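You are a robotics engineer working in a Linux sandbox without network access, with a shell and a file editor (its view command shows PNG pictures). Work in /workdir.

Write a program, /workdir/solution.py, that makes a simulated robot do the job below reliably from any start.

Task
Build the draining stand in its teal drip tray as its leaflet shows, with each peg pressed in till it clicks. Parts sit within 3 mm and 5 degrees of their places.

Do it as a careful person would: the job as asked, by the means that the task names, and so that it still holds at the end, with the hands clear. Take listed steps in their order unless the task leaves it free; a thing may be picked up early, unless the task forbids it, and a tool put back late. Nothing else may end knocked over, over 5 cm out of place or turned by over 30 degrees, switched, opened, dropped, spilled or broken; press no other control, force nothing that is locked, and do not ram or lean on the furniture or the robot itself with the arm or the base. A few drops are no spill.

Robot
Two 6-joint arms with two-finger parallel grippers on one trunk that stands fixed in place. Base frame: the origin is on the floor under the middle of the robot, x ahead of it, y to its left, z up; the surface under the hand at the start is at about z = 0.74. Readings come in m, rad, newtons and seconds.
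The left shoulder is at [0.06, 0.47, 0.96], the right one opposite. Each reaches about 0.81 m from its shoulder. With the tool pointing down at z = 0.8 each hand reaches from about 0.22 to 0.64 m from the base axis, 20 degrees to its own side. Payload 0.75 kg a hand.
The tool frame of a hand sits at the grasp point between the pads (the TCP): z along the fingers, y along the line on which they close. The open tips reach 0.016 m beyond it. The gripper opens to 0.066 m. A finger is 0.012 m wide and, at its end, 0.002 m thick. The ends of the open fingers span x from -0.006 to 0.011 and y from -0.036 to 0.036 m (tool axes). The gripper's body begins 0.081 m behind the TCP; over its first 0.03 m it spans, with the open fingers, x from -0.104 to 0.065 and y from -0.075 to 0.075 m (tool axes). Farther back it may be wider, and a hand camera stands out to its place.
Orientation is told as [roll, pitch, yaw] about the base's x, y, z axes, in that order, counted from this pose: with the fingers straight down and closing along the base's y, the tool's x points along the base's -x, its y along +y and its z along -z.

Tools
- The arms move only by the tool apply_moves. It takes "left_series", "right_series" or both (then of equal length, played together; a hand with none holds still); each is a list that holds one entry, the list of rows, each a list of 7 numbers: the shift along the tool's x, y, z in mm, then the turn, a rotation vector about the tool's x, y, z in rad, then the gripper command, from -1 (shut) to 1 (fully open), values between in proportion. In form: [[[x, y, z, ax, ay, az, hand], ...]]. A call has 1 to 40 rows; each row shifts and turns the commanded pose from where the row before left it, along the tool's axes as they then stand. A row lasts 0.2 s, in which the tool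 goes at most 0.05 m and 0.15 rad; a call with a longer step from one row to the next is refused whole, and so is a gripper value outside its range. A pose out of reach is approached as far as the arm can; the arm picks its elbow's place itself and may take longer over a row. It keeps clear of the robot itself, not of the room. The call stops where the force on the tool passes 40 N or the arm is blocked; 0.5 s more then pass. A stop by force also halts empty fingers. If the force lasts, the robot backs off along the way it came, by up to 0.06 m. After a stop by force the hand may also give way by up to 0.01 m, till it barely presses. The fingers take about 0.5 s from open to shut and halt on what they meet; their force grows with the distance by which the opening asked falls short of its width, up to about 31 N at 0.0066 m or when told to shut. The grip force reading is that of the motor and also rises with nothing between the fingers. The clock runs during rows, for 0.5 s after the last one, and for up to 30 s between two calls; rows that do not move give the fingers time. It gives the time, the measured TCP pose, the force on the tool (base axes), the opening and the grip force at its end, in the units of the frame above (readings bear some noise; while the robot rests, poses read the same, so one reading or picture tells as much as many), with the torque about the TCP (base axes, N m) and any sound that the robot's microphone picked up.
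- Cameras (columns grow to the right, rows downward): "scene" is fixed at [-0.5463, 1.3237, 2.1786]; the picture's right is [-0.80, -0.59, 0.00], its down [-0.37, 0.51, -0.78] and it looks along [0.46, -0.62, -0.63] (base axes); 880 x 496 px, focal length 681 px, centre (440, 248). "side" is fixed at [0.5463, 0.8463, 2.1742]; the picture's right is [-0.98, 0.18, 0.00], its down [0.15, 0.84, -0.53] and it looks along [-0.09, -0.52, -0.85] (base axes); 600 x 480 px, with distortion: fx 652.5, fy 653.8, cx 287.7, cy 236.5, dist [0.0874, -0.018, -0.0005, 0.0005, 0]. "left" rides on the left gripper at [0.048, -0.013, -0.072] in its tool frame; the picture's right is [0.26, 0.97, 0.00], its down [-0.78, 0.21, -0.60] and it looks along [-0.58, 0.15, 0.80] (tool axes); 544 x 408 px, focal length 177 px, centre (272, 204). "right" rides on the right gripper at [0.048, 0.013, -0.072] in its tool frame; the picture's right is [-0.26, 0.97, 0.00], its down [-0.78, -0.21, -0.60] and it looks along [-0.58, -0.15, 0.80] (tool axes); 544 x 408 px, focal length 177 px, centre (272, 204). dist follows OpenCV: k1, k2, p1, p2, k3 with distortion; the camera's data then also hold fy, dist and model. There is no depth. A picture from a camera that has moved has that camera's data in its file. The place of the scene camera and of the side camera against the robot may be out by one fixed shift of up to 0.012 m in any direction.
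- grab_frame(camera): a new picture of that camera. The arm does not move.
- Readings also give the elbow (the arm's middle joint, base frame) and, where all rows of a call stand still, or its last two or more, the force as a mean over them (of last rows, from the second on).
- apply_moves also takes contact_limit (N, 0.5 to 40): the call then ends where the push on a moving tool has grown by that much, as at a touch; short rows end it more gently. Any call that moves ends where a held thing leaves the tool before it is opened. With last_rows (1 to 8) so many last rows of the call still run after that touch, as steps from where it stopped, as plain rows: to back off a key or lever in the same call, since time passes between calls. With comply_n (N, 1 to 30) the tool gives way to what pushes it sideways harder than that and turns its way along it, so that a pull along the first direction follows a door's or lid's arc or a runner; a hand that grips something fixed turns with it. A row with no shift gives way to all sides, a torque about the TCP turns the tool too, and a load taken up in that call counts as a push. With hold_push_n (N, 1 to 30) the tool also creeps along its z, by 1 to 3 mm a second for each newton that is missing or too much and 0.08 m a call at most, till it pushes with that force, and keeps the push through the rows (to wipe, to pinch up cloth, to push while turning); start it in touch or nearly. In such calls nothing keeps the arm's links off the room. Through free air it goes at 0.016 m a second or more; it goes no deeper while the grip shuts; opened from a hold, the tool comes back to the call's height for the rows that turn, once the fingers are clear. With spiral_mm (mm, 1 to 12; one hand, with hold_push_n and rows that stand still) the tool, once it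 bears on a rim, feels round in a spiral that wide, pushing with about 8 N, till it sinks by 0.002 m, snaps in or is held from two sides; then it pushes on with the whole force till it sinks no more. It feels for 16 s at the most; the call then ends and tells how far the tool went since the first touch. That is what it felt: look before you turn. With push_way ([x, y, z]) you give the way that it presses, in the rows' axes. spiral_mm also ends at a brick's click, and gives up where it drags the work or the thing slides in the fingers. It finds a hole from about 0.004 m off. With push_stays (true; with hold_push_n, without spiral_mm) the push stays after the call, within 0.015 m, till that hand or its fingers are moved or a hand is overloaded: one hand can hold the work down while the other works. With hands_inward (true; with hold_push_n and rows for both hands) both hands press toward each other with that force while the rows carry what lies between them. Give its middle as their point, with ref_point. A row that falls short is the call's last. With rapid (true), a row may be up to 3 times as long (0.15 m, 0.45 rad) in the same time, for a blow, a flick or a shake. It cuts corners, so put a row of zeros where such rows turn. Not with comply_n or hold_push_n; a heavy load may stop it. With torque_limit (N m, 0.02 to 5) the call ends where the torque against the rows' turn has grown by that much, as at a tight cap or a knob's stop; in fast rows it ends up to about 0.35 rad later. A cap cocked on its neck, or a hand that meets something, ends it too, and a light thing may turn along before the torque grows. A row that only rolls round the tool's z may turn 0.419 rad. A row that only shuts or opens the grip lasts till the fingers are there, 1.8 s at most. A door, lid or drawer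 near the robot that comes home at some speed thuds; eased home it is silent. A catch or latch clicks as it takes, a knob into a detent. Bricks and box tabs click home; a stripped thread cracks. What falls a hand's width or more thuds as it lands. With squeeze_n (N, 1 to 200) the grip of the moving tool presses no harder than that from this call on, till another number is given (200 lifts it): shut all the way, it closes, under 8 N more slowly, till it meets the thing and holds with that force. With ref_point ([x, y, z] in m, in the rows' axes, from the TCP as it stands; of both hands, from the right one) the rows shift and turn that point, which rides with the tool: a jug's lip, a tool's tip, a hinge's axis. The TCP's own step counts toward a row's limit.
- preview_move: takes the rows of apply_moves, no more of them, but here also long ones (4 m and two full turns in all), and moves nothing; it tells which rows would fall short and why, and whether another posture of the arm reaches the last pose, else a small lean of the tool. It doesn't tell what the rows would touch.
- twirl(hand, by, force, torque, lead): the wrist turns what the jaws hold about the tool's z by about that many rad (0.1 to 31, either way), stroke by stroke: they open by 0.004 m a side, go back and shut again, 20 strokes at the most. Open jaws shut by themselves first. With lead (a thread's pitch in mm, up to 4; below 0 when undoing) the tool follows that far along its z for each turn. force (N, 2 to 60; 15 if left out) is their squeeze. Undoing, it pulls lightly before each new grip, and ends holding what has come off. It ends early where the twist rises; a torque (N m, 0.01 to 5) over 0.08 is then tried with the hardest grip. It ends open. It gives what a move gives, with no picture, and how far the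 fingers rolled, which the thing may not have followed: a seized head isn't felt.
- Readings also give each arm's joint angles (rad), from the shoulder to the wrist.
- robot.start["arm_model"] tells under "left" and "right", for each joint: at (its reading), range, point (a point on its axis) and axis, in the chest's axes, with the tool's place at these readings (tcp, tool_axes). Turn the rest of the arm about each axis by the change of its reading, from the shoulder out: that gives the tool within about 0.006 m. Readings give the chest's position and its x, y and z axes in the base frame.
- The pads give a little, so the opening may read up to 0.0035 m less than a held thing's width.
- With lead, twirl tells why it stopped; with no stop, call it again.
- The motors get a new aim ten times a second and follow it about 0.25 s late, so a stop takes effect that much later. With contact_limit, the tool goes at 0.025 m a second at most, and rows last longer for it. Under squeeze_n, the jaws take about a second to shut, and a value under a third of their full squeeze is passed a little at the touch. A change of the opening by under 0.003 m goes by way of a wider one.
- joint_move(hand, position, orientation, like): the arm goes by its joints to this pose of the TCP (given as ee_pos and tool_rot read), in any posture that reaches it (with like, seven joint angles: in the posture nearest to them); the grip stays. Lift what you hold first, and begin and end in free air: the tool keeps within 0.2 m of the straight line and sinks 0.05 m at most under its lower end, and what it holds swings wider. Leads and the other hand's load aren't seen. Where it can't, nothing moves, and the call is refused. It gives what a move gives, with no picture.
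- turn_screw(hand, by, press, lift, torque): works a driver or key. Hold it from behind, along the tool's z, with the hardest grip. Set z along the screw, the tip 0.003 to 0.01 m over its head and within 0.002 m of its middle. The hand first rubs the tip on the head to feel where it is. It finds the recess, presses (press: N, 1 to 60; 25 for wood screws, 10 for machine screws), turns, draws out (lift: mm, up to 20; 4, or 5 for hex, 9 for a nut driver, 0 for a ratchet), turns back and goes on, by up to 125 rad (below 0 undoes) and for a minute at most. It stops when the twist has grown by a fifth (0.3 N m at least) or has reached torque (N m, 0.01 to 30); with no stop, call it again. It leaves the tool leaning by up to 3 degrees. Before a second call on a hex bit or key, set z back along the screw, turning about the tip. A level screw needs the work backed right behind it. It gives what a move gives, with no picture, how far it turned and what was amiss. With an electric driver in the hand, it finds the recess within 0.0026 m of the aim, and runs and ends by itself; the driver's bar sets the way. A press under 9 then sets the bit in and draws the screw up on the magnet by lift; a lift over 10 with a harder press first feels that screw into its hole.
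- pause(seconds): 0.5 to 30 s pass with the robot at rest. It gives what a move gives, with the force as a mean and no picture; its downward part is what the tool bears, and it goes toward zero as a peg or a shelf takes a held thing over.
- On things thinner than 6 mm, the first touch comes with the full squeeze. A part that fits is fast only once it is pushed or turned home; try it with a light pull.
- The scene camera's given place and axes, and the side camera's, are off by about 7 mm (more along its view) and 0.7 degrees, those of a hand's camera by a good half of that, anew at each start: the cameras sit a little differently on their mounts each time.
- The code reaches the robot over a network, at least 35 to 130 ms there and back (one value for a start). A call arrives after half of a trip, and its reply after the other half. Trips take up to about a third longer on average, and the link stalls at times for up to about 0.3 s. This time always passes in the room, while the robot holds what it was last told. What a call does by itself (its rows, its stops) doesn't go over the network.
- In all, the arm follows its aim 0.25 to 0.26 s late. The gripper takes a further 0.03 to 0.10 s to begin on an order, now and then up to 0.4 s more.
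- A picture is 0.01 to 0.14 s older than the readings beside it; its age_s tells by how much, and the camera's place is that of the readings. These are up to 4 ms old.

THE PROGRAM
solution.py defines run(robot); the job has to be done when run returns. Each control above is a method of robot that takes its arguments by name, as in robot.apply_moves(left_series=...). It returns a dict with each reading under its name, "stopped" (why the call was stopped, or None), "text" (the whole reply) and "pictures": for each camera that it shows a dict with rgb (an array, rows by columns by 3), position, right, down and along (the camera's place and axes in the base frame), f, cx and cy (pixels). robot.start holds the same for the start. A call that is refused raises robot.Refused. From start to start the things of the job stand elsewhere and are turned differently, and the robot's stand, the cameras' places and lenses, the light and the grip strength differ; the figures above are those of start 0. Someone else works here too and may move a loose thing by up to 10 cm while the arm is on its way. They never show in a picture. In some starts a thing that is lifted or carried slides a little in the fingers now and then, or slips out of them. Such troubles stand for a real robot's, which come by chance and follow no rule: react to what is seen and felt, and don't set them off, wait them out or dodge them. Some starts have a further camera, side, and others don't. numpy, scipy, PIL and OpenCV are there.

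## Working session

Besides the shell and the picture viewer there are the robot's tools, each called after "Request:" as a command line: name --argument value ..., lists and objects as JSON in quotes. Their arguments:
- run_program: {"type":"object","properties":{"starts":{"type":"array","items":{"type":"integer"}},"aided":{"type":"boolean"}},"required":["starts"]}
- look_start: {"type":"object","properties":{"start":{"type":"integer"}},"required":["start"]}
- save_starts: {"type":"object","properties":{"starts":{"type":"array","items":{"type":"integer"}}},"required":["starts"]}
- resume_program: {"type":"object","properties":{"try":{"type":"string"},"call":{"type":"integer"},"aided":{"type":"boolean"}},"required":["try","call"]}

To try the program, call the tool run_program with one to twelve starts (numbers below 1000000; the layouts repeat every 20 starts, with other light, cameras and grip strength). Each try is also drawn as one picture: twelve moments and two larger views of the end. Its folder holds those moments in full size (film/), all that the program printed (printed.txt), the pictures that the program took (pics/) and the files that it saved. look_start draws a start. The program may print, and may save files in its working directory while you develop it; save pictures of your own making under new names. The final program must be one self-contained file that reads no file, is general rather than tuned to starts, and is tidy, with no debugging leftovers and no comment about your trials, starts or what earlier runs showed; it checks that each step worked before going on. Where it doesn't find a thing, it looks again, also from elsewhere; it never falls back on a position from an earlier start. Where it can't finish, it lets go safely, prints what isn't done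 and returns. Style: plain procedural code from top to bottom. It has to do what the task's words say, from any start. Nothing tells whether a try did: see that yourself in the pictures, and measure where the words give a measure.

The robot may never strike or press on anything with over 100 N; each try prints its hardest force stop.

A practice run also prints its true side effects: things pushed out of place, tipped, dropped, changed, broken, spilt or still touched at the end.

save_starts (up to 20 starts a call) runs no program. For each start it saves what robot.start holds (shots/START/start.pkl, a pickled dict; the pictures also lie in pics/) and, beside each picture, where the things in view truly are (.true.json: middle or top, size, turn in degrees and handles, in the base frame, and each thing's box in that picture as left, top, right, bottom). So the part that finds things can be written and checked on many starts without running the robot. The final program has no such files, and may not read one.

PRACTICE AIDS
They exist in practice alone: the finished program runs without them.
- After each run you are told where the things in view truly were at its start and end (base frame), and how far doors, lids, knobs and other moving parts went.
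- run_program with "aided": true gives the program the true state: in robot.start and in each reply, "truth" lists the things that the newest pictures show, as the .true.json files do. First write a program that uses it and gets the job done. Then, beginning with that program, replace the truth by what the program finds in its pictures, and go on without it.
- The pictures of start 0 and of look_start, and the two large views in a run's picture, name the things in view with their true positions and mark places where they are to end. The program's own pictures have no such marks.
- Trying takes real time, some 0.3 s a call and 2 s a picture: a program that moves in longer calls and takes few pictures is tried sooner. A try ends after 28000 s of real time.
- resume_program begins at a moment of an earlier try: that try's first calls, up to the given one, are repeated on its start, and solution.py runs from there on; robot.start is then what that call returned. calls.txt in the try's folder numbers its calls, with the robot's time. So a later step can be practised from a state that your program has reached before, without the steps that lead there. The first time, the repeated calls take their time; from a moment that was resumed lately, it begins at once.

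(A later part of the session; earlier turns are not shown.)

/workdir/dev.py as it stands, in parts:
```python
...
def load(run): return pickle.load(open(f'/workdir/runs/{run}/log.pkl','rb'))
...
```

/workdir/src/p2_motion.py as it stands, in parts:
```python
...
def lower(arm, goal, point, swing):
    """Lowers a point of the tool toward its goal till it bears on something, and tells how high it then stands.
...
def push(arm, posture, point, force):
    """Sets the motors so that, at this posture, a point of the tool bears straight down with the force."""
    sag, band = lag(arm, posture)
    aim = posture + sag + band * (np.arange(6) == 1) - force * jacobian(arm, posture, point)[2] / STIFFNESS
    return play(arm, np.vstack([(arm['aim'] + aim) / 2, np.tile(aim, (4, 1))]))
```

```bash
cd /workdir && cat src/p5_parts.py src/p6_looking.py
```

```text
# ---------------------------------------------------------------- finding parts

CELL = 0.002
PLAN = np.mgrid[0.12:0.86:CELL, -0.56:0.66:CELL].T
HALF_TURN = np.radians(np.arange(0, 180, 2))
LYING = (0.012, 0.008, 0.008, 0.2, 0.08, 0.05)
STANDING = (0.006, 0.006, 0.003, 0.01, 0.01, 0.001)


def plan_view(views, height, layer=lambda view: view['image']):
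    """A layer of the pictures as seen from above at one height, blended."""
    points = np.dstack([PLAN, np.full(PLAN.shape[:2], height)]).astype(np.float32)
    total, weights = 0, 0
    for view in views:
        pixels, rays = project(view, points), view['pose'][:3, 3].astype(np.float32) - points
        weight = (sample(view['free'], pixels) > 2) * rays[..., 2] ** 2 * 0.01 / (rays ** 2).sum(2) ** 2.5
        total, weights = total + np.atleast_3d(sample(layer(view), pixels)) * weight[..., None], weights + weight
    return (total / (weights[..., None] + 1e-3)).astype(np.float32)


def search_plan(image, yaws, rate):
    """For each cell, the best rating over all headings, and that heading. rate is handed a function
    that gives the image's means over a box at (u, v) of some length and width, in the turned axes."""
    rows, columns = image.shape[:2]
    best, best_yaw = np.full((rows, columns), -np.inf), np.zeros((rows, columns))
    for yaw in yaws:
        c, s = abs(np.cos(yaw)), abs(np.sin(yaw))
        extent = (int(columns * c + rows * s), int(columns * s + rows * c))
        warp = cv2.getRotationMatrix2D((columns / 2, rows / 2), np.degrees(yaw), 1)
        warp[:, 2] += (np.array(extent) - (columns, rows)) / 2
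        turned = cv2.warpAffine(image, warp, extent, borderMode=cv2.BORDER_REPLICATE)

        def mean(u, v, length, width):
            box = tuple(2 * int(side / CELL / 2) + 1 for side in (length, width))
            return np.roll(cv2.blur(turned, box), (-round(v / CELL), -round(u / CELL)), (0, 1))

        rating = cv2.warpAffine(rate(mean), warp, (columns, rows), flags=cv2.INTER_LINEAR | cv2.WARP_INVERSE_MAP)
        best_yaw[rating > best] = yaw
        best = np.maximum(best, rating)
    return best, best_yaw


def peaks(rating, yaws, least, length, width, count):
    """The best cells as (rating, x, y, heading), each ruling out a strip around itself."""
    rating, found = rating.copy(), []
    while len(found) < count and rating.max() > least:
        cell = np.unravel_index(rating.argmax(), rating.shape)
        found.append((rating[cell], *PLAN[cell], yaws[cell]))
        local = np.abs((PLAN - PLAN[cell]) @ spin(2, yaws[cell])[:2, :2])
        rating[(local[..., 0] < length / 2) & (local[..., 1] < width / 2)] = -np.inf
    return found


def find_leaflet(views):
    """The leaflet, by the line where its white foot meets the table; or None."""
    image = plan_view(views, TABLE + 0.002)
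    white = np.clip(4 * (image.min(2) / (image.max(2) + 0.15) - 0.42), 0, 1) * (image.min(2) > 0.35)

    def rate(mean):
        beside = mean(0.012, 0.235, 0.014, 0.03) + mean(0.012, -0.235, 0.014, 0.03)
        return mean(0.009, 0, 0.012, 0.41) - mean(-0.009, 0, 0.012, 0.41) - 0.15 * beside

    rating, yaws = search_plan(white.astype(np.float32), np.radians(np.arange(-50, 51)), rate)
    rating[(PLAN[..., 0] < 0.4) | (np.abs(PLAN[..., 1]) > 0.4)] = 0
    for rated, x, y, yaw in peaks(rating, yaws, 0.35, 1, 1, 1):
        return dict(kind='leaflet', pose=flat_pose(x, y, TABLE, yaw) @ pose(turn=spin(1, 0.46)), met=rated)
    return None


def best_views(thing, views, count):
    points = carry(thing['pose'], np.linspace(*SHAPES[thing['kind']]['bounds'], 7))
    worth = [np.mean((sample(view['free'], project(view, points)) > 4) / size(points - view['pose'][:3, 3]) ** 2)
             for view in views]
    return [views[i] for i in np.argsort(worth)[::-1][:count] if worth[i] > 0]


def overlaps(thing, others):
    points = carry(thing['pose'], load_balls(thing['kind'], np.eye(4))[:, :3])
    return any((box_gaps(other, points) < 0.001).sum() > 3 for other in others if other['kind'] != 'tray')


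def choose(guesses, wanted, others, least):
    """The guesses that fit best, of the kinds wanted and not where something else is."""
    wanted, chosen = list(wanted), []
    for guess in sorted(guesses, key=lambda guess: (0.5 - guess['met']) * SHAPES[guess['kind']]['radius']):
        if guess['met'] > least and not overlaps(guess, others + chosen) and guess['kind'] in wanted:
            wanted.remove(guess['kind'])
            chosen.append(guess)
    return chosen


def find_standing_pegs(views, wanted, others):
    """Pegs in the holder show as spots that no picture sees blue."""
    def blue(view):
        return (view['image'][..., 2] > 0.95 * view['image'][..., 0]).astype(np.float32) * (1 - view['teal'])

    share = (plan_view(views, PEG_FOOT + 0.022, blue) + plan_view(views, PEG_FOOT + 0.032, blue))[..., 0] / 2
    around = np.min([np.roll(cv2.blur(share, (5, 5)), shift, (0, 1))
                     for shift in ((9, 0), (-9, 0), (0, 9), (0, -9))], 0)
    rating = 0.5 * around + 0.5 * cv2.blur(share, (19, 19)) - 2.5 * cv2.blur(share, (3, 3))
    guesses = []
    for _, x, y, _ in peaks(rating, np.zeros(rating.shape), 0.1, 0.04, 0.04, 14):
        for kind in PEGS:
            guess = dict(kind=kind, pose=pose((x, y, PEG_FOOT)), sunk=True)
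            guesses.append(fit(guess, best_views(guess, views, 10), STANDING, (4, 2, 2), others))
    return choose(guesses, wanted, others, 0.5)


def spread_of(thing, spread):
    """A spread given along and across a part's length, put in the order of its own axes."""
    return np.array(spread)[[2, 1, 0, 5, 4, 3]] if thing['kind'] in PEGS else np.array(spread)


def resting_poses(kind, x, y, top, yaw):
    """The ways in which a part may lie with the middle of its upper side there."""
    if kind in PEGS:
        return [flat_pose(x, y, top - PEG_RADIUS, yaw + turn) @ pose(turn=spin(1, np.pi / 2))
                @ pose((0, 0, -(PEGS[kind] + TENON) / 2)) for turn in (0, np.pi)]
    return [flat_pose(x, y, top - (WIDTH if roll % 2 else BARS[kind]['height']) / 2, yaw)
            @ pose(turn=spin(0, roll * np.pi / 2)) for roll in range(4)]


def find_lying(views, wanted, others):
    """Parts that lie about show from above as bright strips with darker borders."""
    lengths = {kind: PEGS[kind] - TENON if kind in PEGS else BARS[kind]['length'] for kind in wanted}
    tops = (0.020, 0.027, 0.035) if all(kind in BARS for kind in wanted) else (0.012, 0.020, 0.028, 0.036, 0.05)
    images = np.array([plan_view(views, TABLE + top) for top in tops])
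    wooden = np.array([cv2.blur(image[..., 0] - 1.15 * image[..., 2], (3, 3)) > 0.05 for image in images])
    guesses = []
    for length in sorted(set(lengths.values()), reverse=True):
        kinds = [kind for kind in lengths if lengths[kind] == length]
        width, border = (0.008, 0.010) if kinds[0] in PEGS else (0.016, 0.016)

        def rate(mean):
            halves = [(u, mean(u, 0, length / 2 - 0.004, width)) for u in (-length / 4, length / 4)]
            sides = sum(np.tanh(5 * (inside - mean(u, v, length / 2, 0.004)))
                        for u, inside in halves for v in (-border, border))
            ends = sum(np.tanh(5 * (mean(u - 0.006 * np.sign(u), 0, 0.004, width)
                                    - mean(u + 0.006 * np.sign(u), 0, 0.004, width))) for u in (-length / 2, length / 2))
            return (sides + 0.7 * ends) / 5.4

        ratings, yaws = np.swapaxes([search_plan(np.log(image[..., 0] + 0.05), HALF_TURN, rate)
                                     for image in images], 0, 1)
        ratings *= wooden
        level = ratings.argmax(0)
        tried = 0
        for rated, x, y, yaw in peaks(ratings.max(0), np.take_along_axis(yaws, level[None], 0)[0], 0.3, 1.2 * length, 0.03, 30):
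            top = TABLE + tops[level.flat[size(PLAN - (x, y)).argmin()]]
            ways = [dict(kind=kind, pose=T) for kind in kinds for T in resting_poses(kind, x, y, top, yaw)]
            if tried < 8 and not overlaps(ways[0], others + [guess for guess in guesses if guess['met'] > 0.8]):
                near = best_views(ways[0], views, 6)
                guesses += [fit(way, near, spread_of(way, LYING), (6, 4, 2, 2), others) for way in ways]
                tried += 1
    return choose(guesses, wanted, others, 0.6)


# ---------------------------------------------------------------- looking around

def look(arm):
    picture = WORLD['robot'].grab_frame(camera=arm['hand'])['pictures'][arm['hand']]
    return make_view(picture, arm)


def viewpoints(arm, points, lowest, count=400):
    """Clear postures with the hand somewhere over the points."""
    chance, tries = WORLD['chance'], 30 * count
    places = chance.uniform([*(points.min(0)[:2] - 0.12), lowest], [*(points.max(0)[:2] + 0.12), lowest + 0.16], (tries, 3))
    turns = rotation(chance.normal(0, (0.35, 0.35, 0), (tries, 3))) @ spin(2, chance.uniform(-np.pi, np.pi, tries))
    q = joints_for(arm, pose(places, turns @ DOWN))
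    q = q[(room(q) > 0.08) & (np.abs(q[:, 3]) < 1.4) & (places[:, 0] > 0.17) & (np.abs(places[:, 1] - 0.05) < 0.52)]
    return q[:2 * count][clearance(arm, q[:2 * count]) > 0.035][:count]


def sight_quality(arm, q, points):
    """How well the hand's camera sees each point from each posture: near, steep and past the fingers."""
    eyes = tool_pose(arm, q) @ eye_in_tool(arm)
    free = cv2.erode(np.pad(~finger_mask(arm), 1).astype(np.float32), np.ones((15, 15)))[1:-1, 1:-1]
    rays = eyes[:, None, :3, 3] - points
    shown = sample(free, project(dict(arm['lens'], pose=eyes), points))
    return shown * np.maximum(unit(rays)[..., 2], 0) * (0.22 / np.maximum(size(rays), 0.19)) ** 2


def visit(arm, postures):
    """Takes a picture from each of the postures that can be reached, nearest first."""
    postures = list(postures)
    while postures:
        goal = postures.pop(int(np.argmin([size((q - arm['q']) * (2, 2, 1, 1, 1, 0.7)) for q in postures])))
        if find_route(arm, goal) is not None:
            travel(arm, goal)
            yield look(arm)


def survey(arm, points, count, lowest=0.86):
    """Pictures that together show the points well."""
    q = viewpoints(arm, points, lowest)
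    if len(q) == 0:
        return []
    quality, seen, chosen = sight_quality(arm, q, points), np.zeros(len(points)), []
    for _ in range(min(count, len(q))):
        gain = -np.exp(-(seen + quality)).sum(1)
        gain[chosen] = -np.inf
        chosen.append(int(gain.argmax()))
        seen += quality[chosen[-1]]
    return list(visit(arm, q[chosen]))


def table_points(x, y):
    grid = np.mgrid[x[0]:x[1]:0.03, y[0]:y[1]:0.03].reshape(2, -1).T
    return np.c_[grid, np.full(len(grid), TABLE + 0.02)]


def park(arm):
    """Takes the hand up and to its own side."""
    side = np.sign(arm['shoulder'][1])
    goal = joints_for(arm, pose((0.29, 0.44 * side, 1.02), DOWN))
    if np.abs(goal - arm['q']).max() > 0.1:
        travel(arm, goal)


def telling_postures(arm, tray, count):
    """Postures from which sightings of the tray tell most about the arm's errors."""
    rim = carry(tray['pose'], SHAPES['tray']['edges'][::6, :3])
    q = viewpoints(arm, rim, 0.87, 1500)
    quality = sight_quality(arm, q, rim)
    worth = quality.mean(1) * (quality > 0).mean(1) ** 3
    best = np.argsort(-worth)[:len(q) // 4]
    effects = np.array([error_effect(arm, each, arm['errors'], tray['pose'][:3, 3])[1] for each in q[best]])
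    effects = np.concatenate([effects, np.tile(-np.eye(6)[:, (0, 1, 5)], (len(best), 1, 1))], 2)
    effects *= np.sqrt(worth[best, None, None]) / np.array([0.0005] * 3 + [0.002] * 3)[:, None]
    gains, known, chosen = np.swapaxes(effects, 1, 2) @ effects, np.diag(np.r_[ERROR_SPREAD, 1, 1, 1] ** -2.0), []
    for _ in range(count):
        merit = np.linalg.slogdet(known + gains)[1]
        merit[chosen] = -np.inf
        chosen.append(int(merit.argmax()))
        known = known + gains[chosen[-1]]
    return q[best[chosen]]


def calibrate(tray):
    """Measures both arms' errors on the tray and returns the pictures taken since it last moved."""
    sightings = []
    for arm in ARMS.values():
        park(partner(arm))
        for count in (5, 7, 5, 5):
            for view in visit(arm, telling_postures(arm, tray, count)):
                sighting = sight_tray(view, tray)
                sightings += [sighting] if sighting else []
            if not sightings:
                continue
            result = solve_errors(sightings, 0)
            if (result['misses'] > 6).sum() > 1:
                result = min((solve_errors(sightings, at) for at in range(len(sightings))), key=lambda r: r['cost'])
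            tray['pose'] = result['tray']
            for each, errors in zip(ARMS.values(), result['errors']):
                each['errors'] = errors
            if sum(s['view']['arm'] is arm and miss < 6 for s, miss in zip(sightings, result['misses'])) >= 10:
                break
        else:
            raise Trouble('the %s arm could not measure itself on the tray' % arm['hand'])
    views = [sighting['view'] for sighting in sightings[result['moved_at']:]]
    for view in views:
        place_view(view)
    note('calibration', result['moved_at'], result['misses'], result['errors'] * 1000, tray['pose'][:2, 3] * 1000, np.degrees(heading(tray['pose'])))
    return views
```

```bash
cd /workdir && cat src/p7_grips.py src/p8_handling.py src/p9_job.py src/p9z_tmp.py e10.py rec.py
```

```text
# ---------------------------------------------------------------- choosing grips

PAD = np.array([0.0025, 0, 0.008])
SPARE = 0.012
RISE = 0.05
GRIP = np.dtype([('pose', float, (4, 4)), ('width', float), ('cost', float)])


def tip_reach(lean):
    """How far the fingertips reach below the middle of the pads when the hand leans."""
    return 0.008 * np.cos(lean) + 0.0065 * abs(np.sin(lean))


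def bar_grips(length, height, notches, holes, **_):
    offsets = np.arange(-0.08, 0.081, 0.02) if holes else (-0.081, -0.031, 0.031, 0.081)
    for face in range(4):
        half, width = (WIDTH / 2, height) if face % 2 else (height / 2, WIDTH)
        tips = 0.020 if holes and face % 2 == 0 else 0.016
        for offset in offsets:
            for lean in np.radians(np.arange(-40, 41, 10)):
                at_pads = pose((offset, 0, half - tips + tip_reach(lean)), spin(1, lean) @ DOWN)
                yield pose(turn=spin(0, face * np.pi / 2)) @ at_pads, width, (offset / 0.09) ** 2 + (lean / 0.9) ** 2


def peg_grips(length):
    for depth in np.arange(0.012, length - TENON - 0.008, 0.012):
        for lean in np.radians([0, 10, 20, 30, 45, 60, 90, -10, -20, -30, -45, -60, -90]):
            aside = np.sign(lean) * (tip_reach(np.pi / 2 - abs(lean)) - 0.0045) * (abs(lean) > 0.7)
            at_pads = pose((aside, 0, length - depth), spin(1, lean) @ DOWN)
            yield at_pads, 2 * PEG_RADIUS, ((depth - 0.030) / 0.04) ** 2 + (lean / 0.8) ** 2


def all_grips(kind):
    """The ways to hold a part: the tool's pose in the part's axes, the width gripped and a cost."""
    grips = np.array(list(bar_grips(**BARS[kind]) if kind in BARS else peg_grips(PEGS[kind])), GRIP)
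    grips['pose'] = grips['pose'] @ pose(-PAD)
    gaps = box_gaps(dict(kind=kind, pose=np.eye(4)), carry(grips['pose'], PALM[:, :3])) - PALM[:, 3]
    return grips[gaps.min(1) > 0.006]


GRIPS = {kind: all_grips(kind) for kind in (*BARS, *PEGS)}


def like_turns(kind, count=24):
    """The turns that leave a part looking the same."""
    return pose(turn=spin(2, np.linspace(0, 2 * np.pi, count if kind in PEGS else 2, endpoint=False)))


def rate_rest(arm, thing, grips, others):
    """For each grip on a thing at rest, the cost and the tool's pose, in the best of the like turns."""
    tools = thing['pose'] @ like_turns(thing['kind'])[:, None] @ grips['pose']
    q = joints_for(arm, tools)
    ease = np.minimum(room(q), room(joints_for(arm, shifted(tools, RISE * UP))) + 0.03)
    gaps = np.zeros(ease.shape)
    for width in set(grips['width']):
        test = (ease > 0.02) & (grips['width'] == width) & (tools[..., 2, 2] < -0.4)
        if test.any():
            gaps[test] = np.min([room_gaps(shifted(tools[test], rise * UP), hand_balls(width + SPARE), others)
                                 for rise in (0, RISE / 3, RISE)], 0)
    costs = grips['cost'] + np.exp(-np.abs(ease) / 0.1) + 0.1 * q[..., 3] ** 2 + 2 * np.exp(-np.abs(gaps) / 0.003)
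    costs[gaps < 0.0005] = np.inf
    best = costs.argmin(0), np.arange(len(grips))
    return costs[best], tools[best]


def meeting_poses(kind):
    """Poses of a part in the free air between the two shoulders."""
    chance = np.random.default_rng(0)
    middles = chance.uniform((0.30, -0.08, 0.92), (0.44, 0.08, 1.0), (4000, 3))
    turns = Rotation.from_quat(chance.normal(size=(4000, 4))).as_matrix()
    poses = pose(middles, turns) @ pose(-np.mean(SHAPES[kind]['bounds'], 0))
    poses = poses[np.abs(turns[:, 2, 0]) < (0.4 if kind in BARS else 1)][:1200]
    return poses[room_gaps(poses, load_balls(kind, np.eye(4)), WORLD['things']) >= AMPLE]


def rate_handover(giver, kind, given, taken):
    """For each pair of grips, the cost of a handover, the part's pose for it and the taker's grip on it."""
    meetings = meeting_poses(kind)
    taken = (like_turns(kind, 4)[:, None] @ taken['pose']).reshape(-1, 4, 4), len(taken)
    eases = []
    for arm, grips in ((giver, given['pose']), (partner(giver), taken[0])):
        tools = meetings @ grips[:, None]
        q = joints_for(arm, tools)
        ease = np.minimum(np.minimum(room(q), 0.35), 0.5 * (-0.3 - tools[..., 2, 2])) - 0.04 * q[..., 3] ** 2
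        eases.append(ease.astype(np.float32))
    balls = hand_balls(0.034, FINGER_BALLS)
    centres = carry(taken[0], balls[:, :3])
    costs, where = [], []
    for grip, ease in zip(given['pose'], eases[0]):
        both = np.minimum(ease, eases[1])
        gaps = ball_gaps(centres, balls[:, 3], carry(grip, balls[:, :3]), balls[:, 3])
        cost = 1 + np.exp(-np.abs(both.max(1)) / 0.1) + 2 * np.exp(-np.abs(gaps) / 0.015)
        costs.append(np.where((both.max(1) > 0.05) & (gaps > 0.008), cost, np.inf))
        where.append(both.argmax(1))
    costs, where = np.array(costs), np.array(where)
    best = costs.reshape(len(given), -1, taken[1]).argmin(1) * taken[1] + np.arange(taken[1])
    return np.take_along_axis(costs, best, 1), meetings[np.take_along_axis(where, best, 1)], taken[0][best]


def cheapest(costs, count):
    order = np.argsort(costs)[:count]
    return order[np.isfinite(costs[order])]


def rate_onward(arm, part, grips, target, handovers):
    """For each grip, the least cost of bringing the part to the target, and the handover to begin with, if any."""
    costs = rate_rest(arm, dict(part, pose=target), grips, things_but(part))[0]
    firsts = [None] * len(grips)
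    if handovers and len(grips):
        next_grips = GRIPS[part['kind']]
        onward = rate_onward(partner(arm), part, next_grips, target, handovers - 1)[0]
        best = cheapest(onward, 40)
        if len(best):
            ways, meetings, taken = rate_handover(arm, part['kind'], grips, next_grips[best])
            ways += onward[best]
            for i, j in enumerate(ways.argmin(1)):
                if ways[i, j] < costs[i]:
                    costs[i], firsts[i] = ways[i, j], (meetings[i, j], taken[i, j], next_grips['width'][best[j]])
    return costs, firsts


def plan_pick(parts, targets):
    """The cheapest pick, as cost, part, target's number, arm, the tool's pose and the width gripped; or None."""
    for handovers in range(3):
        plans = []
        for part in parts:
            grips = GRIPS[part['kind']]
            for arm in ARMS.values():
                costs, tools = rate_rest(arm, part, grips, things_but(part))
                best = cheapest(costs, 40)
                for number, target in targets.items() if len(best) else ():
                    total = costs[best] + rate_onward(arm, part, grips[best], target, handovers)[0]
                    i = best[total.argmin()]
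                    plans.append((total.min(), part, number, arm, tools[i], grips['width'][i]))
        plan = min(plans, key=lambda plan: plan[0], default=(np.inf,))
        if plan[0] < (2.0, np.inf, np.inf)[handovers]:
            return plan
    return None


# ---------------------------------------------------------------- watching parts

IN_HAND = (0.002, 0.0007, 0.002, 0.004, 0.03, 0.006)
SLIDES = np.vstack([np.zeros(6)] + [side * np.diag((0.004, 0, 0.004, 0, 0.07, 0))[::2] for side in (1, -1)])
ON_TABLE = (0.006, 0.006, 0.002, 0.004, 0.004, 0.03)


def placed():
    return [thing for thing in WORLD['things'] if 'seat' in thing]


def set_tray(T):
    WORLD['tray']['pose'] = flat_pose(*T[:2, 3], TABLE, heading(T))
    for part in placed():
        part['pose'] = WORLD['tray']['pose'] @ part['seat']


def see_stand(view):
    """The tray's pose as this picture shows it together with the bars in it."""
    bars = [part for part in placed() if part['kind'] in BARS]
    found = fit(WORLD['tray'], [view], ON_TABLE, (6, 4, 2, 2), WORLD['things'], bars)
    note('stand', round(found['met'], 2), found['marks'], difference(WORLD['tray']['pose'], found['pose']) * 1000)
    if found['met'] < 0.45 or found['marks'] < 12:
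        raise Trouble('the tray is not where it was')
    set_tray(found['pose'])
    return found['pose']


def see_part(part, view):
    """Measures anew where a part rests."""
    spread = STANDING if part.get('sunk') else spread_about(pose(inverse(part['pose'])[:3] @ np.r_[middle(part), 1]),
                                                            spread_of(part, (0.005, 0.005, 0.002, 0.004, 0.006, 0.02)))
    found = fit(part, [view], spread, (6, 4, 2, 2), WORLD['things'])
    note('part', round(found['met'], 2), found['marks'], difference(part['pose'], found['pose']) * 1000)
    if found['met'] < 0.5 or found['marks'] < 12:
        raise Trouble('the %s is not where it was' % part['kind'])
    part['pose'] = found['pose']


def see_load(arm, view):
    """Measures how the held part sits in the fingers, where it may have slid or swung."""
    load, tool = arm['load'], tool_pose(arm, view['q'])
    pads = tool @ pose(PAD)
    fits = []
    for step in SLIDES:
        guess = dict(load, pose=moved(pads, step) @ pose(-PAD) @ arm['hold'])
        spread = spread_about(inverse(guess['pose']) @ pads, IN_HAND)
        fits.append(fit(guess, [view], spread, (4, 2, 2), things_but(load)))
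    found = max(fits, key=lambda each: each['met'] + 0.04 * (each is fits[0]))
    hold = inverse(tool) @ found['pose']
    note('load', [round(f['met'], 2) for f in fits], found['marks'], difference(arm['hold'], hold) * 1000)
    if found['met'] < 0.4:
        raise Trouble('the %s is not seen in the hand' % load['kind'])
    arm['hold'], load['pose'] = hold, found['pose']


# ---------------------------------------------------------------- picking and handing over

def squared(part, hold):
    """The hold once the pads have drawn the part to their middle and lie flat on it."""
    if part['kind'] in PEGS:
        across = unit(np.cross(hold[:3, 2], np.cross((0, 1, 0), hold[:3, 2])))
    else:
        across = max(hold[:3, :3].T, key=lambda axis: abs(axis[1]))
    hold = pose(PAD, rotation(np.cross(across, (0, np.sign(across[1]), 0)))) @ pose(-PAD) @ hold
    return shifted(hold, (0, -hold[1, 3], 0))


def close_on(arm, part, width):
    set_grip(arm, 0)
    note('closed', arm['opening'] * 1000, 'of', width * 1000)
    if not width - 0.006 < arm['opening'] < width + 0.003:
        set_grip(arm, width + SPARE)
        raise Trouble('the fingers missed the ' + part['kind'])
    arm.update(load=part, hold=squared(part, inverse(tool_pose(arm)) @ part['pose']), width=width)


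def let_go(arm):
    arm['load'] = None
    set_grip(arm, arm['width'] + 0.008)


def close_in(arm, part, grip, way, distances):
    """Brings the open fingers round a part in stages, looking at it before each."""
    for distance in distances:
        see_part(part, look(arm))
        goal = shifted(part['pose'] @ grip, distance * way)
        glide(arm, goal)
        note('miss', difference(goal, tool_pose(arm)) * 1000)


def pick(arm, part, tool, width):
    grip = inverse(part['pose']) @ tool
    park(partner(arm))
    set_grip(arm, width + SPARE)
    travel(arm, joints_for(arm, shifted(tool, RISE * UP)))
    close_in(arm, part, grip, UP, (0.026, 0))
    see_part(part, look(arm))
    close_on(arm, part, width)
    part.pop('sunk', None)
    glide(arm, shifted(tool_pose(arm), RISE * UP))
    see_load(arm, look(arm))


def hand_over(giver, meeting, grip, width):
    taker, part = partner(giver), giver['load']
    set_grip(taker, width + SPARE)
    travel(giver, joints_for(giver, meeting @ inverse(giver['hold'])))
    see_load(giver, look(giver))
    back = -(part['pose'] @ grip)[:3, 2]
    travel(taker, joints_for(taker, shifted(part['pose'] @ grip, RISE * back)))
    close_in(taker, part, grip, back, (0.026, 0))
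    see_part(part, look(taker))
    giver['hold'] = inverse(tool_pose(giver)) @ part['pose']
    close_on(taker, part, width)
    let_go(giver)
    glide(giver, moved(tool_pose(giver), (0, 0, -RISE, 0, 0, 0)))
    park(giver)
    see_load(taker, look(taker))


def bring(arm, target):
    """Carries the held part to a place over the target, by way of the other hand if need be."""
    part = arm['load']
    for handovers in (1, 2, 1, 0):
        grip = np.array([(inverse(arm['hold']), arm['width'], 0)], GRIP)
        costs, firsts = rate_onward(arm, part, grip, target, handovers)
        if np.isfinite(costs[0]) and firsts[0]:
            hand_over(arm, *firsts[0])
            arm = partner(arm)
        elif np.isfinite(costs[0]):
            tool = rate_rest(arm, dict(part, pose=target), grip, things_but(part))[1][0]
            travel(arm, joints_for(arm, shifted(tool, RISE * UP)))
            return arm
    raise Trouble('the %s cannot be brought to its place' % part['kind'])


# ---------------------------------------------------------------- the job

RAIL_MIDDLE = TRAY_FLOOR + 0.026
SLOTS = ([('bearer', flat_pose(x, 0, TRAY_FLOOR + 0.014, np.pi / 2)) for x in POCKETS]
         + [(kind, pose((0, y, RAIL_MIDDLE))) for kind, y in zip(('plate rail', 'plate rail', 'cup rail'), LANES)]
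         + [(peg, pose((x, LANES[lane], RAIL_MIDDLE + 0.013 - TENON)))
            for peg, rail, lane in (('long peg', 'cup rail', 2), ('short peg', 'plate rail', 1), ('short peg', 'plate rail', 0))
            for x in BARS[rail]['holes'][::-1]])


def get_ready(robot):
    WORLD.update(robot=robot, chance=np.random.default_rng(1), things=[])
    ARMS.update({hand: new_arm(robot.start, hand) for hand in HANDS})
    tray = spot_tray([make_view(picture) for picture in robot.start['pictures'].values()])
    far = corners(tray)[:, 0].max()
    WORLD.update(tray=tray, things=[tray, dict(kind='unseen back', pose=pose((far + 0.04, 0, TABLE), spin(1, 0.3))),
                                    dict(kind='unseen side', pose=pose((0, 0, TABLE)))])
    views = calibrate(tray)
    if tray['pose'][:3, 1] @ (tray['pose'][:3, 3] - ARMS['right']['shoulder']) < 0:
        tray['pose'] = tray['pose'] @ pose(turn=spin(2, np.pi))
    views += survey(ARMS['right'], table_points((0.24, 0.68), (-0.48, -0.05)), 6, 0.9)
    park(ARMS['right'])
    views += survey(ARMS['left'], table_points((0.22, 0.70), (-0.1, 0.58)), 10)
    leaflet = find_leaflet(views)
    pegs = find_standing_pegs(views, [kind for kind, _ in SLOTS if kind in PEGS], [])
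    bars = find_lying(views, [kind for kind, _ in SLOTS if kind in BARS], [leaflet])
    feet = np.array([peg['pose'][:2, 3] for peg in pegs])
    along = np.linalg.svd(feet - feet.mean(0))[2][0]
    holder = dict(kind='holder', pose=flat_pose(*feet.mean(0), TABLE, np.arctan2(along[1], along[0])))
    WORLD['things'] = [tray, leaflet, holder, *bars, *pegs]


def nearest_like(part, target):
    ways = target @ like_turns(part['kind'], 360)
    return ways[np.argmax(np.einsum('kij,ij->k', ways[:, :3, :3], part['pose'][:3, :3]))]


ENTRY = {'bearer': 0.008, 'plate rail': 0.015, 'cup rail': 0.015, 'long peg': TENON, 'short peg': TENON}


def place(arm, number):
    part, seat = arm['load'], SLOTS[number][1]
    for rise in (0.012, None):
        view = look(arm)
        see_load(arm, view)
        target = nearest_like(part, see_stand(view) @ seat)
        note('OFF', difference(target, part['pose']) * 1000)
        if rise:
            glide(arm, shifted(target, (rise + ENTRY[part['kind']]) * UP) @ inverse(arm['hold']))
    for n in range(5):
        height = lower(arm, target, arm['hold'], (0.002, 0.002, 0.012 * (part['kind'] in BARS)))
        note('  HEIGHT', difference(target, part['pose']) * 1000, 'F', arm['force'])
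        if height < 0.002: break
        glide(arm, shifted(target, (height + 0.007) * UP) @ inverse(arm['hold']))
    else: raise Trouble('no')
    if part['kind'] in PEGS:
        base = arm['q'].copy()
        for F in (3, 6, 9, 12):
            r = push(arm, base, arm['hold'][:3, 3], F)
            note(F, difference(target, part['pose']) * 1000, 'F', arm['force'], extra(r))
        push(arm, base, arm['hold'][:3, 3], 0)
    let_go(arm)
    part.update(seat=inverse(WORLD['tray']['pose']) @ target, slot=number, pose=target)
    if part['kind'] in PEGS:
        part['sunk'] = True
        tips = pose((0.0025, 0, 0.016))
        top = pose(carry(target, (0, 0, PEGS[part['kind']])), tool_pose(arm)[:3, :3])
        note('lean', top[2, 2])
        glide(arm, shifted(top, 0.012 * UP) @ inverse(tips))
        set_grip(arm, 0.005)
        glide(arm, shifted(top, 0.004 * UP) @ inverse(tips))
        note('top', lower(arm, top, tips, (0, 0, 0)) * 1000)
        base = arm['q'].copy()
        for F in (5, 10, 15, 20, 25, 30):
            r = push(arm, base, tips[:3, 3], F)
            note(F, difference(top, tool_pose(arm) @ tips) * 1000, 'F', arm['force'], extra(r))
        push(arm, base, tips[:3, 3], 0)
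    glide(arm, shifted(tool_pose(arm), RISE * UP))
    view = look(arm)
    see_stand(view)
    see_part(part, view)


def extra(r):
    return [l for l in r['text'].split('\n') if not l.startswith(('left', 'right', 'chest', 'time_s'))]


def step():
    free = [n for n in range(len(SLOTS)) if n not in [p['slot'] for p in placed()]]
    kind = SLOTS[free[0]][0]
    targets = {n: WORLD['tray']['pose'] @ SLOTS[n][1] for n in (free if kind in BARS else free[:1]) if SLOTS[n][0] == kind}
    cost, part, number, arm, tool, width = plan_pick([t for t in WORLD['things'] if t['kind'] == kind and 'seat' not in t], targets)
    note('PLAN', kind, number, arm['hand'], cost)
    pick(arm, part, tool, width)
    arm = bring(arm, targets[number])
    place(arm, number)


def run(robot):
    restore(robot)
    np.set_printoptions(formatter={'float': lambda x: '%5.1f' % x})
    number = 9
    targets = {number: WORLD['tray']['pose'] @ SLOTS[number][1]}
    WORLD['jm'] = 0
    cost, part, number, arm, tool, width = plan_pick([t for t in WORLD['things'] if t['kind'] == 'short peg' and 'seat' not in t], targets)
    pick(arm, part, tool, width)
    arm = bring(arm, targets[number])
    place(arm, number)


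# ---- development only
import pickle, time, traceback, base64
np.set_printoptions(linewidth=220, suppress=True, precision=1)
LOG = []
TAG = [None]
def note(*a):
    print('[%d]' % (len(LOG) - 1), *[np.round(x, 2) if isinstance(x, (float, np.floating)) else x for x in a], flush=True)
def blob():
    return pickle.dumps((ARMS, {k: v for k, v in WORLD.items() if k not in ('robot', 'views')}))
class Rec:
    def __init__(s, robot):
        s.r = robot; LOG.append(('start', {}, robot.start)); s.start = robot.start; s.Refused = robot.Refused
    def __getattr__(s, n):
        f = getattr(s.r, n)
        def g(**k):
            b = blob()
            o = f(**k)
            LOG.append((n, dict(k, tag=TAG[0], blob=b), o))
            if o.get('stopped') or 'sound' in o.get('text', ''): note(n, 'stopped:', o.get('stopped'), '|', [l for l in o['text'].split('\n') if not l.startswith(('left_', 'right_', 'chest', 'time_s'))])
            return o
        return g
ARM_MODEL = {}
def restore(robot):
    arms, world = pickle.loads(base64.b64decode(STATE))
    ARMS.update(arms); WORLD.update(world, robot=robot)
    for a in ARMS.values():
        if 'band' not in a:
            n = new_arm(dict(robot.start, pictures={h: dict(rgb=np.zeros((2, 2, 3)), f=1, cx=1, cy=1, position=[0, 0, 0], right=[1, 0, 0], down=[0, 1, 0], along=[0, 0, 1]) for h in HANDS}, **ARM_MODEL), a['hand'])
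            for k in ('band', 'doubt', 'signs', 'zeros', 'live'): a[k] = n[k]
        take_reading(a, robot.start)
_run = run
def run(robot):
    t0 = time.process_time()
    try: _run(Rec(robot))
    except Exception: print(traceback.format_exc())
    finally:
        LOG.append(('end', dict(blob=blob()), {}))
        pickle.dump(LOG, open('log.pkl', 'wb'))
        print('cpu %.0f calls %d pictures %d' % (time.process_time() - t0, len(LOG), sum(l[0] == 'grab_frame' for l in LOG)))
```

```bash
cd /workdir && ls start0/pics runs | head -80; cat shots/0/*scene*.true.json 2>/dev/null | head -c 5000; ls shots/0 shots/0/*
```

```text
runs:
002_start0
003_start3
004_start13
004_start25
004_start3
005_start103
005_start108
005_start112
006_start103
007_start25
008_start0
008_start1
008_start2
009_start5
010_start24
010_start29
010_start31
010_start32
010_start33
010_start34
010_start35
011_start0
012_start0
013_start0
014_start0
015_start0
016_start0
017_start0
018_start0
019_start0
020_start0
021_start0
022_start0
023_start0
024_start0
025_start0
026_start0
027_start0
028_start0
029_start0

start0/pics:
000_left.json
000_left.png
000_right.json
000_right.png
000_scene.json
000_scene.png
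000_side.json
000_side.png
shots/0/start.pkl

shots/0:
pics
start.pkl

shots/0/pics:
000_left.json
000_left.png
000_left.true.json
000_right.json
000_right.png
000_right.true.json
000_scene.json
000_scene.png
000_scene.true.json
000_side.json
000_side.png
000_side.true.json
```

View /workdir/start0/pics/000_scene.png

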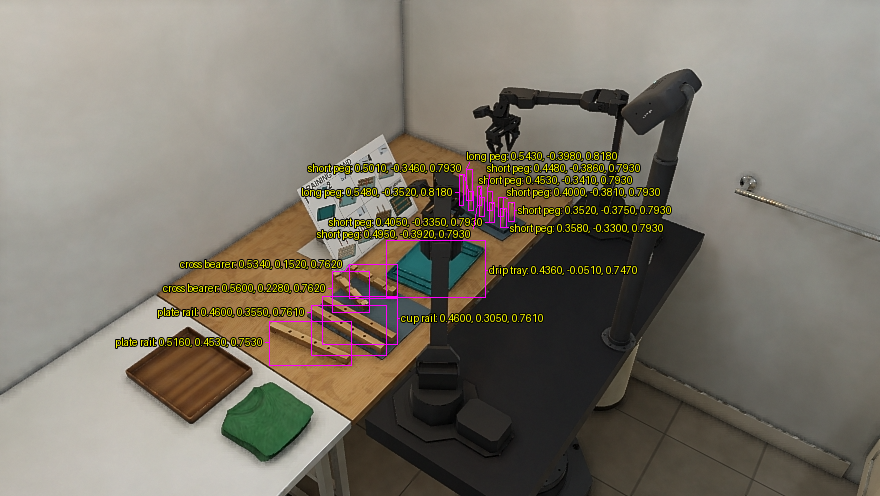

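View /workdir/start0/pics/000_side.png

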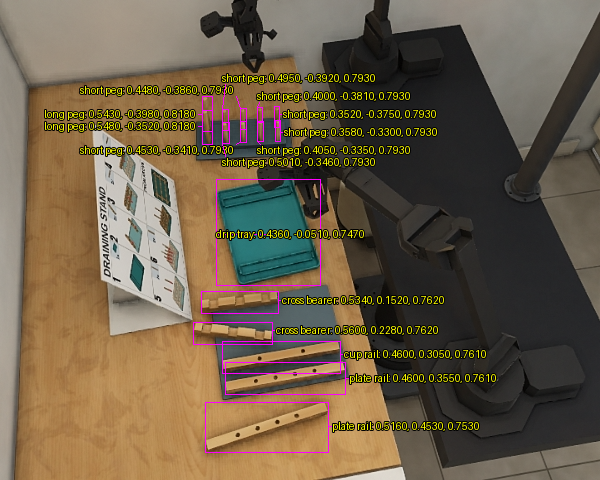

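```bash
cd /workdir
ls runs/028_start0; python3 - <<'E'
import pickle,glob,collections,re
keys=collections.Counter();lines=collections.Counter()
for f in sorted(glob.glob('runs/0[12]*/log.pkl')):
    try:L=pickle.load(open(f,'rb'))
    except Exception as e: print(f,e);continue
    for n,k,o in L:
        for kk in o: keys[kk]+=1
        for l in o.get('text','').split('\n'):
            lines[re.sub(r'[-\d.]+','#',l)[:200]]+=1
print(keys)
for l,c in lines.most_common(): print(c,l)
E
cat runs/028_start0/printed.txt | tail -60
```

```text
calls.txt
film
film.png
log.pkl
pics
printed.txt
solution.py
Counter({'stopped': 1889, 'text': 1889, 'pictures': 1889, 'time_s': 1422, 'left_ee_pos': 1422, 'left_tool_rot': 1422, 'left_force': 1422, 'left_ft_torque': 1422, 'left_grip_width': 1422, 'left_grasp_force': 1422, 'left_joint angles': 1422, 'left_elbow': 1422, 'right_ee_pos': 1422, 'right_tool_rot': 1422, 'right_force': 1422, 'right_ft_torque': 1422, 'right_grip_width': 1422, 'right_grasp_force': 1422, 'right_joint angles': 1422, 'right_elbow': 1422, 'chest position': 1422, 'chest axes': 1422, "right joints allow a turn about the tool's z of": 717, "left joints allow a turn about the tool's z of": 657, 'left_mean force': 554, 'right_mean force': 554, 'taken': 476, 'arm_model': 26, 'the left tool went since the first touch': 24, 'the right upper arm leant on something, up to 5 N': 2, 'stopped in row 2 (left hand)': 2, 'stopped in row 15 (right hand)': 1})
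1413 time_s: #
1413 left_ee_pos: [#, #, #]
1413 left_tool_rot: [#, #, #]
1413 left_force: [#, #, #]
1413 left_ft_torque: [#, #, #]
1413 left_grip_width: #
1413 left_grasp_force: #
1413 left_joint angles: [#, #, #, #, #, #, #]
1413 left_elbow: [#, #, #]
1413 right_ee_pos: [#, #, #]
1413 right_tool_rot: [#, #, #]
1413 right_force: [#, #, #]
1413 right_ft_torque: [#, #, #]
1413 right_grip_width: #
1413 right_grasp_force: #
1413 right_joint angles: [#, #, #, #, #, #, #]
1413 right_elbow: [#, #, #]
1413 chest position: [#, #, #]
1413 chest axes: [[#, #, #], [#, #, #], [#, #, #]]
717 right joints allow a turn about the tool's z of: [#, #]
657 left joints allow a turn about the tool's z of: [#, #]
554 left_mean force: [#, #, #]
554 right_mean force: [#, #, #]
476 taken
24 the left tool went since the first touch: [#, #, #]
19 
2 the right upper arm leant on something, up to # N
2 stopped in row # (left hand): it sank and bears again, or is held from two sides; the commanded pose is now the measured one
1 stopped in row # (right hand): the held thing left the tool; the commanded pose is now the measured one
[24]     low [ -0.7  -0.3   1.2  -0.3  -3.6   2.0] 2.6 [ -6.4   6.8   3.1]
[25]     low [ -1.0  -0.5   1.0  -0.9   2.8  -6.0] 4.85 [ -1.8   3.0   7.7]
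[25]   HEIGHT [ -1.0  -0.5   1.0  -0.9   2.8  -6.0] F [ -1.8   3.0   7.7]
[28] stand 0.81 494 [  1.1  -0.1  -0.2   3.4   1.0  -0.6]
[28] part 0.86 89 [ -0.1   0.3   0.7   0.1   1.6  -0.5]
[28] PLAN long peg 5 right 0.17
[32] part 0.92 60 [ -0.1  -0.9   0.2  -0.6  -2.0  -0.0]
[33] miss [  0.9  -1.3  -0.4   7.3  -2.0  -1.2]
[34] part 0.89 58 [  0.4   0.9  -1.4  -0.3   2.6  -0.0]
[35] miss [  1.2   1.8  -0.4  -1.4   0.7  -0.8]
[36] part 0.84 57 [  0.6   0.7   0.4  -3.6   2.4   0.0]
[37] closed 11.8 of 13.0
[39] load [0.81, 0.7, 0.67, 0.78, 0.79, 0.77, 0.82] 48 [  1.0  -0.8  -0.4  -6.1  -4.4   1.1]
[42] load [0.82, 0.89, 0.92, 0.78, 0.8, 0.8, 0.87] 37 [  0.3   0.7  -4.3   1.2   1.4  -0.4]
[42] stand 0.89 532 [ -0.1   0.3   0.3   0.1  -0.2  -0.7]
[42] OFF [ -0.9   1.6  43.4   0.6   0.4  -1.6]
[44] load [0.89, 0.77, 0.9, 0.85, 0.89, 0.93, 0.86] 37 [ -0.1   0.2   0.0   2.9   0.5  -0.3]
[44] stand 0.88 529 [ -0.0  -0.0   0.4   0.1   0.0   0.3]
[44] OFF [ -0.3  -1.2  25.2  -1.1   0.9  -2.5]
[44]     low [  0.2  -1.1  25.3  -0.7   0.7  -2.1] -1.0 [ -0.1  -0.4  -1.8]
[45]     low [  0.8  -2.2  19.4  -5.5  -1.4  -1.0] 0 [ -7.4  -4.8   0.6]
[46]     low [ -0.8  -3.3  16.1 -10.8   4.5  -1.8] 0 [ -9.2  -8.4  -0.5]
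[47]     low [ -0.1   1.2  13.9   4.8   1.9  -1.4] 0.85 [ -2.4  -1.5  -1.4]
[48]     low [ -0.7  -0.2  11.1   1.6   3.5  -2.7] 0.89 [ -3.3  -2.1   0.9]
[49]     low [  0.3   0.7  10.5   4.4  -0.4   3.9] 3.09 [  1.1   1.7   1.8]
[50]     low [ -0.5   1.5   7.6   7.7   2.5   2.8] 2.53 [  0.4   0.1   1.6]
[51]     low [ -0.7  -2.0   4.4  -3.8   3.7   2.6] 1.85 [ -7.5  -6.1  -0.8]
[52]     low [ -0.1   2.7   4.3  12.2   1.5  -3.4] 4.36 [  3.5   2.6   4.0]
[52]   HEIGHT [ -0.1   2.7   4.3  12.2   1.5  -3.4] F [  3.5   2.6   4.0]
[53]     low [ -0.1  -1.4  17.0  -0.3   0.8  -1.7] -1.0 [ -4.8  -3.5  -1.1]
[54]     low [  0.4  -0.6  12.1   0.4  -1.0   0.0] 0 [ -2.6  -2.5   0.6]
[55]     low [ -0.5   0.5   9.4   3.2   2.3  -1.1] 0.28 [  2.8   1.9   2.2]
[56]     low [ -0.5  -0.7   6.9   0.9   2.7  -1.1] 0.76 [  1.0   1.0   1.3]
[57]     low [ -0.5   0.4   4.4   3.2   2.3  -0.9] 1.06 [  1.1   0.8   0.7]
[58]     low [  0.7   1.1   2.4   6.0  -0.2  -1.1] 1.91 [  1.8   0.4   2.1]
[59]     low [  0.2  -0.8  -1.0  -1.4  -0.5   0.5] 1.11 [  2.2   2.1   3.0]
[60]     low [  0.5   0.1  -2.7   2.2   0.3  -1.0] 2.2 [  2.3   2.6   2.6]
[61]     low [ -0.3  -0.2  -6.4   1.4   2.3  -0.7] 1.01 [  2.0   1.7   0.7]
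[61]   HEIGHT [ -0.3  -0.2  -6.4   1.4   2.3  -0.7] F [  2.0   1.7   0.7]
[62] 3 [ -0.6  -4.3  -6.7 -11.6   3.3  -1.0] F [ -3.1  -3.4   0.1] []
[63] 6 [ -0.9  -5.4  -7.3 -15.0   4.0  -1.0] F [  0.1  -0.8   2.2] []
[64] 9 [ -1.0  -5.8  -7.9 -16.7   4.3  -1.1] F [ -1.2  -0.2   6.2] []
[65] 12 [ -1.0  -7.6  -7.9 -22.6   5.4  -1.3] F [ -3.7  -4.4   8.4] []
[67] lean -0.99
[70]     low [ -1.0  -0.2  -9.0  -1.1   1.5   0.2] -1.0 [ -4.7  -4.5  -2.3]
[71]     low [ -1.4  -0.0  -6.6  -1.4  -2.1   0.9] 0 [  4.0   3.0   2.3]
[72]     low [ -0.7   0.1  -4.0  -1.4  -1.9   0.7] 0.31 [  3.8   3.2   2.0]
[73]     low [ -0.2  -0.0  -1.7  -1.4  -1.9   0.6] 0.95 [  2.2   1.9   1.6]
[74]     low [ -0.3  -0.2  -0.8  -1.5  -3.8   0.6] 2.86 [  1.8   1.3   3.3]
[75]     low [ -1.6   0.1  -0.2  -2.4 -14.5   0.4] 4.96 [  7.9   7.0   8.7]
[75] top 0.51
[76] 5 [  1.1  -0.2  -0.8  -1.4  -1.4   0.5] F [ -6.7  -5.6   2.3] []
[77] 10 [  0.8  -0.1  -0.5  -1.6  -3.1   0.5] F [  1.9   1.3  10.3] []
[78] 15 [  2.5   0.0  -0.5  -1.4   6.9  -0.2] F [ -7.0  -5.5  12.1] []
[79] 20 [  2.1   0.6  -0.4  -3.5   3.9  -0.2] F [  4.5   4.9  19.3] []
[80] 25 [  3.3   1.1  -0.2  -6.0  10.3   1.7] F [ -0.7  -0.9  23.5] []
[81] 30 [  4.6   0.9  -0.4  -5.6  15.8   1.7] F [  0.2   1.1  28.5] []
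[84] stand 0.92 506 [ -0.2   0.3   0.4   0.5   0.5   1.2]
[84] part 0.75 60 [ -0.0  -0.7   0.2  -2.6  -3.6  -0.0]
cpu 8 calls 86 pictures 14
```

```bash
cd /workdir && ls runs/028_start0/film runs/028_start0/pics; cat raw.py; cat dev.py; cat mont.py; python3 -c "
from PIL import Image
import glob
for f in sorted(glob.glob('runs/028_start0/film/*')): print(f, Image.open(f).size)"
```

```text
runs/028_start0/film:
00_402s.png
01_425s.png
02_425s.png
03_449s.png
04_476s.png
05_501s.png
06_501s.png
07_528s.png
08_557s.png
09_587s.png
10_587s.png
11_608s.png

runs/028_start0/pics:
242_left.json
242_left.png
246_left.json
246_left.png
248_left.json
248_left.png
250_left.json
250_left.png
253_left.json
253_left.png
257_left.json
257_left.png
259_left.json
259_left.png
272_left.json
272_left.png
277_right.json
277_right.png
279_right.json
279_right.png
281_right.json
281_right.png
284_right.json
284_right.png
288_right.json
288_right.png
290_right.json
290_right.png
333_right.json
333_right.png
from dev import *
# raw.py RUN cols scale half calls... : raw crops round the other arm's load tip
L=load(sys.argv[1]);sc=float(sys.argv[3]);hw=int(sys.argv[4]);ims=[];cs=list(map(int,sys.argv[5:]))
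for c in cs:
    v=view_at(L,c);ld=[a['load'] for a in ARMS.values() if a['load']][0]
    p=project(v,carry(ld['pose'],[(0,0,0.03)]))[0].astype(int)
    im=np.pad(L[c][2]['pictures'][L[c][1]['camera']]['rgb'],((hw,hw),(hw,hw),(0,0)))[p[1]:p[1]+2*hw,p[0]:p[0]+2*hw][::-1,::-1,::-1]
    ims.append(cv2.resize(im,None,fx=sc,fy=sc,interpolation=cv2.INTER_CUBIC))
sheet(ims,int(sys.argv[2]),labels=cs)
# offline helpers
import pickle,glob,sys,time
import numpy as np,cv2
np.set_printoptions(linewidth=200,suppress=True,precision=2)
for _f in sorted(glob.glob('/workdir/src/p*.py')): exec(compile(open(_f).read(),_f,'exec'))
def load(run): return pickle.load(open(f'/workdir/runs/{run}/log.pkl','rb'))
def draw(view,things,others=(),sc=2,rot=True,reach=3,crop=None):
    im=np.clip(view['image']*200,0,255).astype(np.uint8)[...,::-1].copy()
    im[(view['free']<=0),2]+=40
    im=cv2.resize(im,None,fx=sc,fy=sc,interpolation=cv2.INTER_CUBIC)
    for t in things:
        P,S=edge_marks(t,view,[o for o in others if o is not t])
        if not len(P): continue
        px,n=edge_pixels(t,view,P)
        f,sh=find_edges(view,S,px,n,reach)
        for p,a,b in zip(px,f,sh):
            c=(0,255,0) if abs(a)<0.9 and b>0.012 else (0,0,255)
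            cv2.circle(im,tuple(int(x) for x in np.round(((p+0.5)*sc-0.5)*16)),int(16*max(0.6,sc*0.35)),c,-1,cv2.LINE_AA,4)
    if crop: im=im[int(crop[1]*sc):int(crop[3]*sc),int(crop[0]*sc):int(crop[2]*sc)]
    return im[::-1,::-1].copy() if rot else im
def sheet(ims,cols,out='v/a.png',labels=None):
    h=max(i.shape[0] for i in ims);w=max(i.shape[1] for i in ims);M=np.zeros((-(-len(ims)//cols)*h,cols*w,3),np.uint8)
    for k,i in enumerate(ims):
        i=i.copy()
        if labels: cv2.putText(i,str(labels[k]),(3,14),0,0.5,(0,255,255),1)
        M[(k//cols)*h:(k//cols)*h+i.shape[0],(k%cols)*w:(k%cols)*w+i.shape[1]]=i
    cv2.imwrite('/workdir/'+out,M)
def views_of(L):
    for h in HANDS: ARMS[h]=new_arm(L[0][2],h)
    V=[]
    for i,(n,k,r) in enumerate(L):
        if n=='grab_frame':
            c=k['camera'];V.append(make_view(r['pictures'][c],ARMS.get(c)));V[-1]['call']=i;V[-1]['tag']=k.get('tag')
        elif 'left_ee_pos' in r:
            for h in HANDS: take_reading(ARMS[h],r)
    return V
import json
def replay(L,first=0,last=None):
    """views of a recorded run, placed with the last errors of the run"""
    for h in HANDS: ARMS[h]=new_arm(L[0][2],h);ARMS[h]['errors']=[l for l in L if l[0]=='apply_moves'][-1][1]['state'][h]['errors']
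    V=[]
    for i,(n,k,r) in enumerate(L[:last]):
        if n=='grab_frame':
            if i<first: continue
            c=k['camera'];V.append(make_view(r['pictures'][c],ARMS.get(c)));V[-1].update(call=i,tag=k.get('tag'),state=k['state'])
        elif 'left_ee_pos' in r:
            for h in HANDS: take_reading(ARMS[h],r)
    return V
def truth(s):
    th={}
    for f in glob.glob(f'/workdir/shots/{s%20}/pics/*.true.json'):
        for t in json.load(open(f))['things']: th[(t['name'],tuple(t['centre']))]=t
    return list(th.values())
SURVEYS=['008_start0','008_start1','008_start2']+['010_start%d'%s for s in (24,29,31,32,33,34,35)]
def note(*a): print(*a)

def state_at(L,i):
    arms,world=pickle.loads(L[i][1]['blob']);ARMS.update(arms);WORLD.update(world)
def view_at(L,i):
    state_at(L,i);c=L[i][1]['camera'];return make_view(L[i][2]['pictures'][c],ARMS.get(c))
def shown(L,i,sc=2,crop=None,after=True):
    v=view_at(L,i)
    if after: state_at(L,i+1)
    th=WORLD['things']
    return draw(v,[t for t in th if t['kind'] in ('tray',*BARS,*PEGS)],th,sc,crop=crop)
import sys,cv2,numpy as np
# usage: mont.py out cols scale rot files...
out,cols,sc,rot=sys.argv[1],int(sys.argv[2]),float(sys.argv[3]),int(sys.argv[4])
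ims=[]
for f in sys.argv[5:]:
    crop=None
    if ':' in f: f,c=f.split(':');crop=[int(x) for x in c.split(',')]
    im=cv2.imread(f)
    if crop: im=im[crop[1]:crop[3],crop[0]:crop[2]]
    if rot: im=im[::-1,::-1]
    im=cv2.resize(im,None,fx=sc,fy=sc,interpolation=cv2.INTER_CUBIC if sc>1 else cv2.INTER_AREA)
    cv2.putText(im,f.split('/')[-1][:-4],(3,14),0,0.45,(0,255,255),1)
    ims.append(im)
h=max(i.shape[0] for i in ims);w=max(i.shape[1] for i in ims)
rows=(len(ims)+cols-1)//cols
M=np.zeros((rows*h,cols*w,3),np.uint8)
for k,i in enumerate(ims): M[(k//cols)*h:(k//cols)*h+i.shape[0],(k%cols)*w:(k%cols)*w+i.shape[1]]=i
cv2.imwrite(out,M)
runs/028_start0/film/00_402s.png (640, 400)
runs/028_start0/film/01_425s.png (640, 400)
runs/028_start0/film/02_425s.png (640, 400)
runs/028_start0/film/03_449s.png (640, 400)
runs/028_start0/film/04_476s.png (640, 400)
runs/028_start0/film/05_501s.png (640, 400)
runs/028_start0/film/06_501s.png (640, 400)
runs/028_start0/film/07_528s.png (640, 400)
runs/028_start0/film/08_557s.png (640, 400)
runs/028_start0/film/09_587s.png (640, 400)
runs/028_start0/film/10_587s.png (640, 400)
runs/028_start0/film/11_608s.png (640, 400)
```

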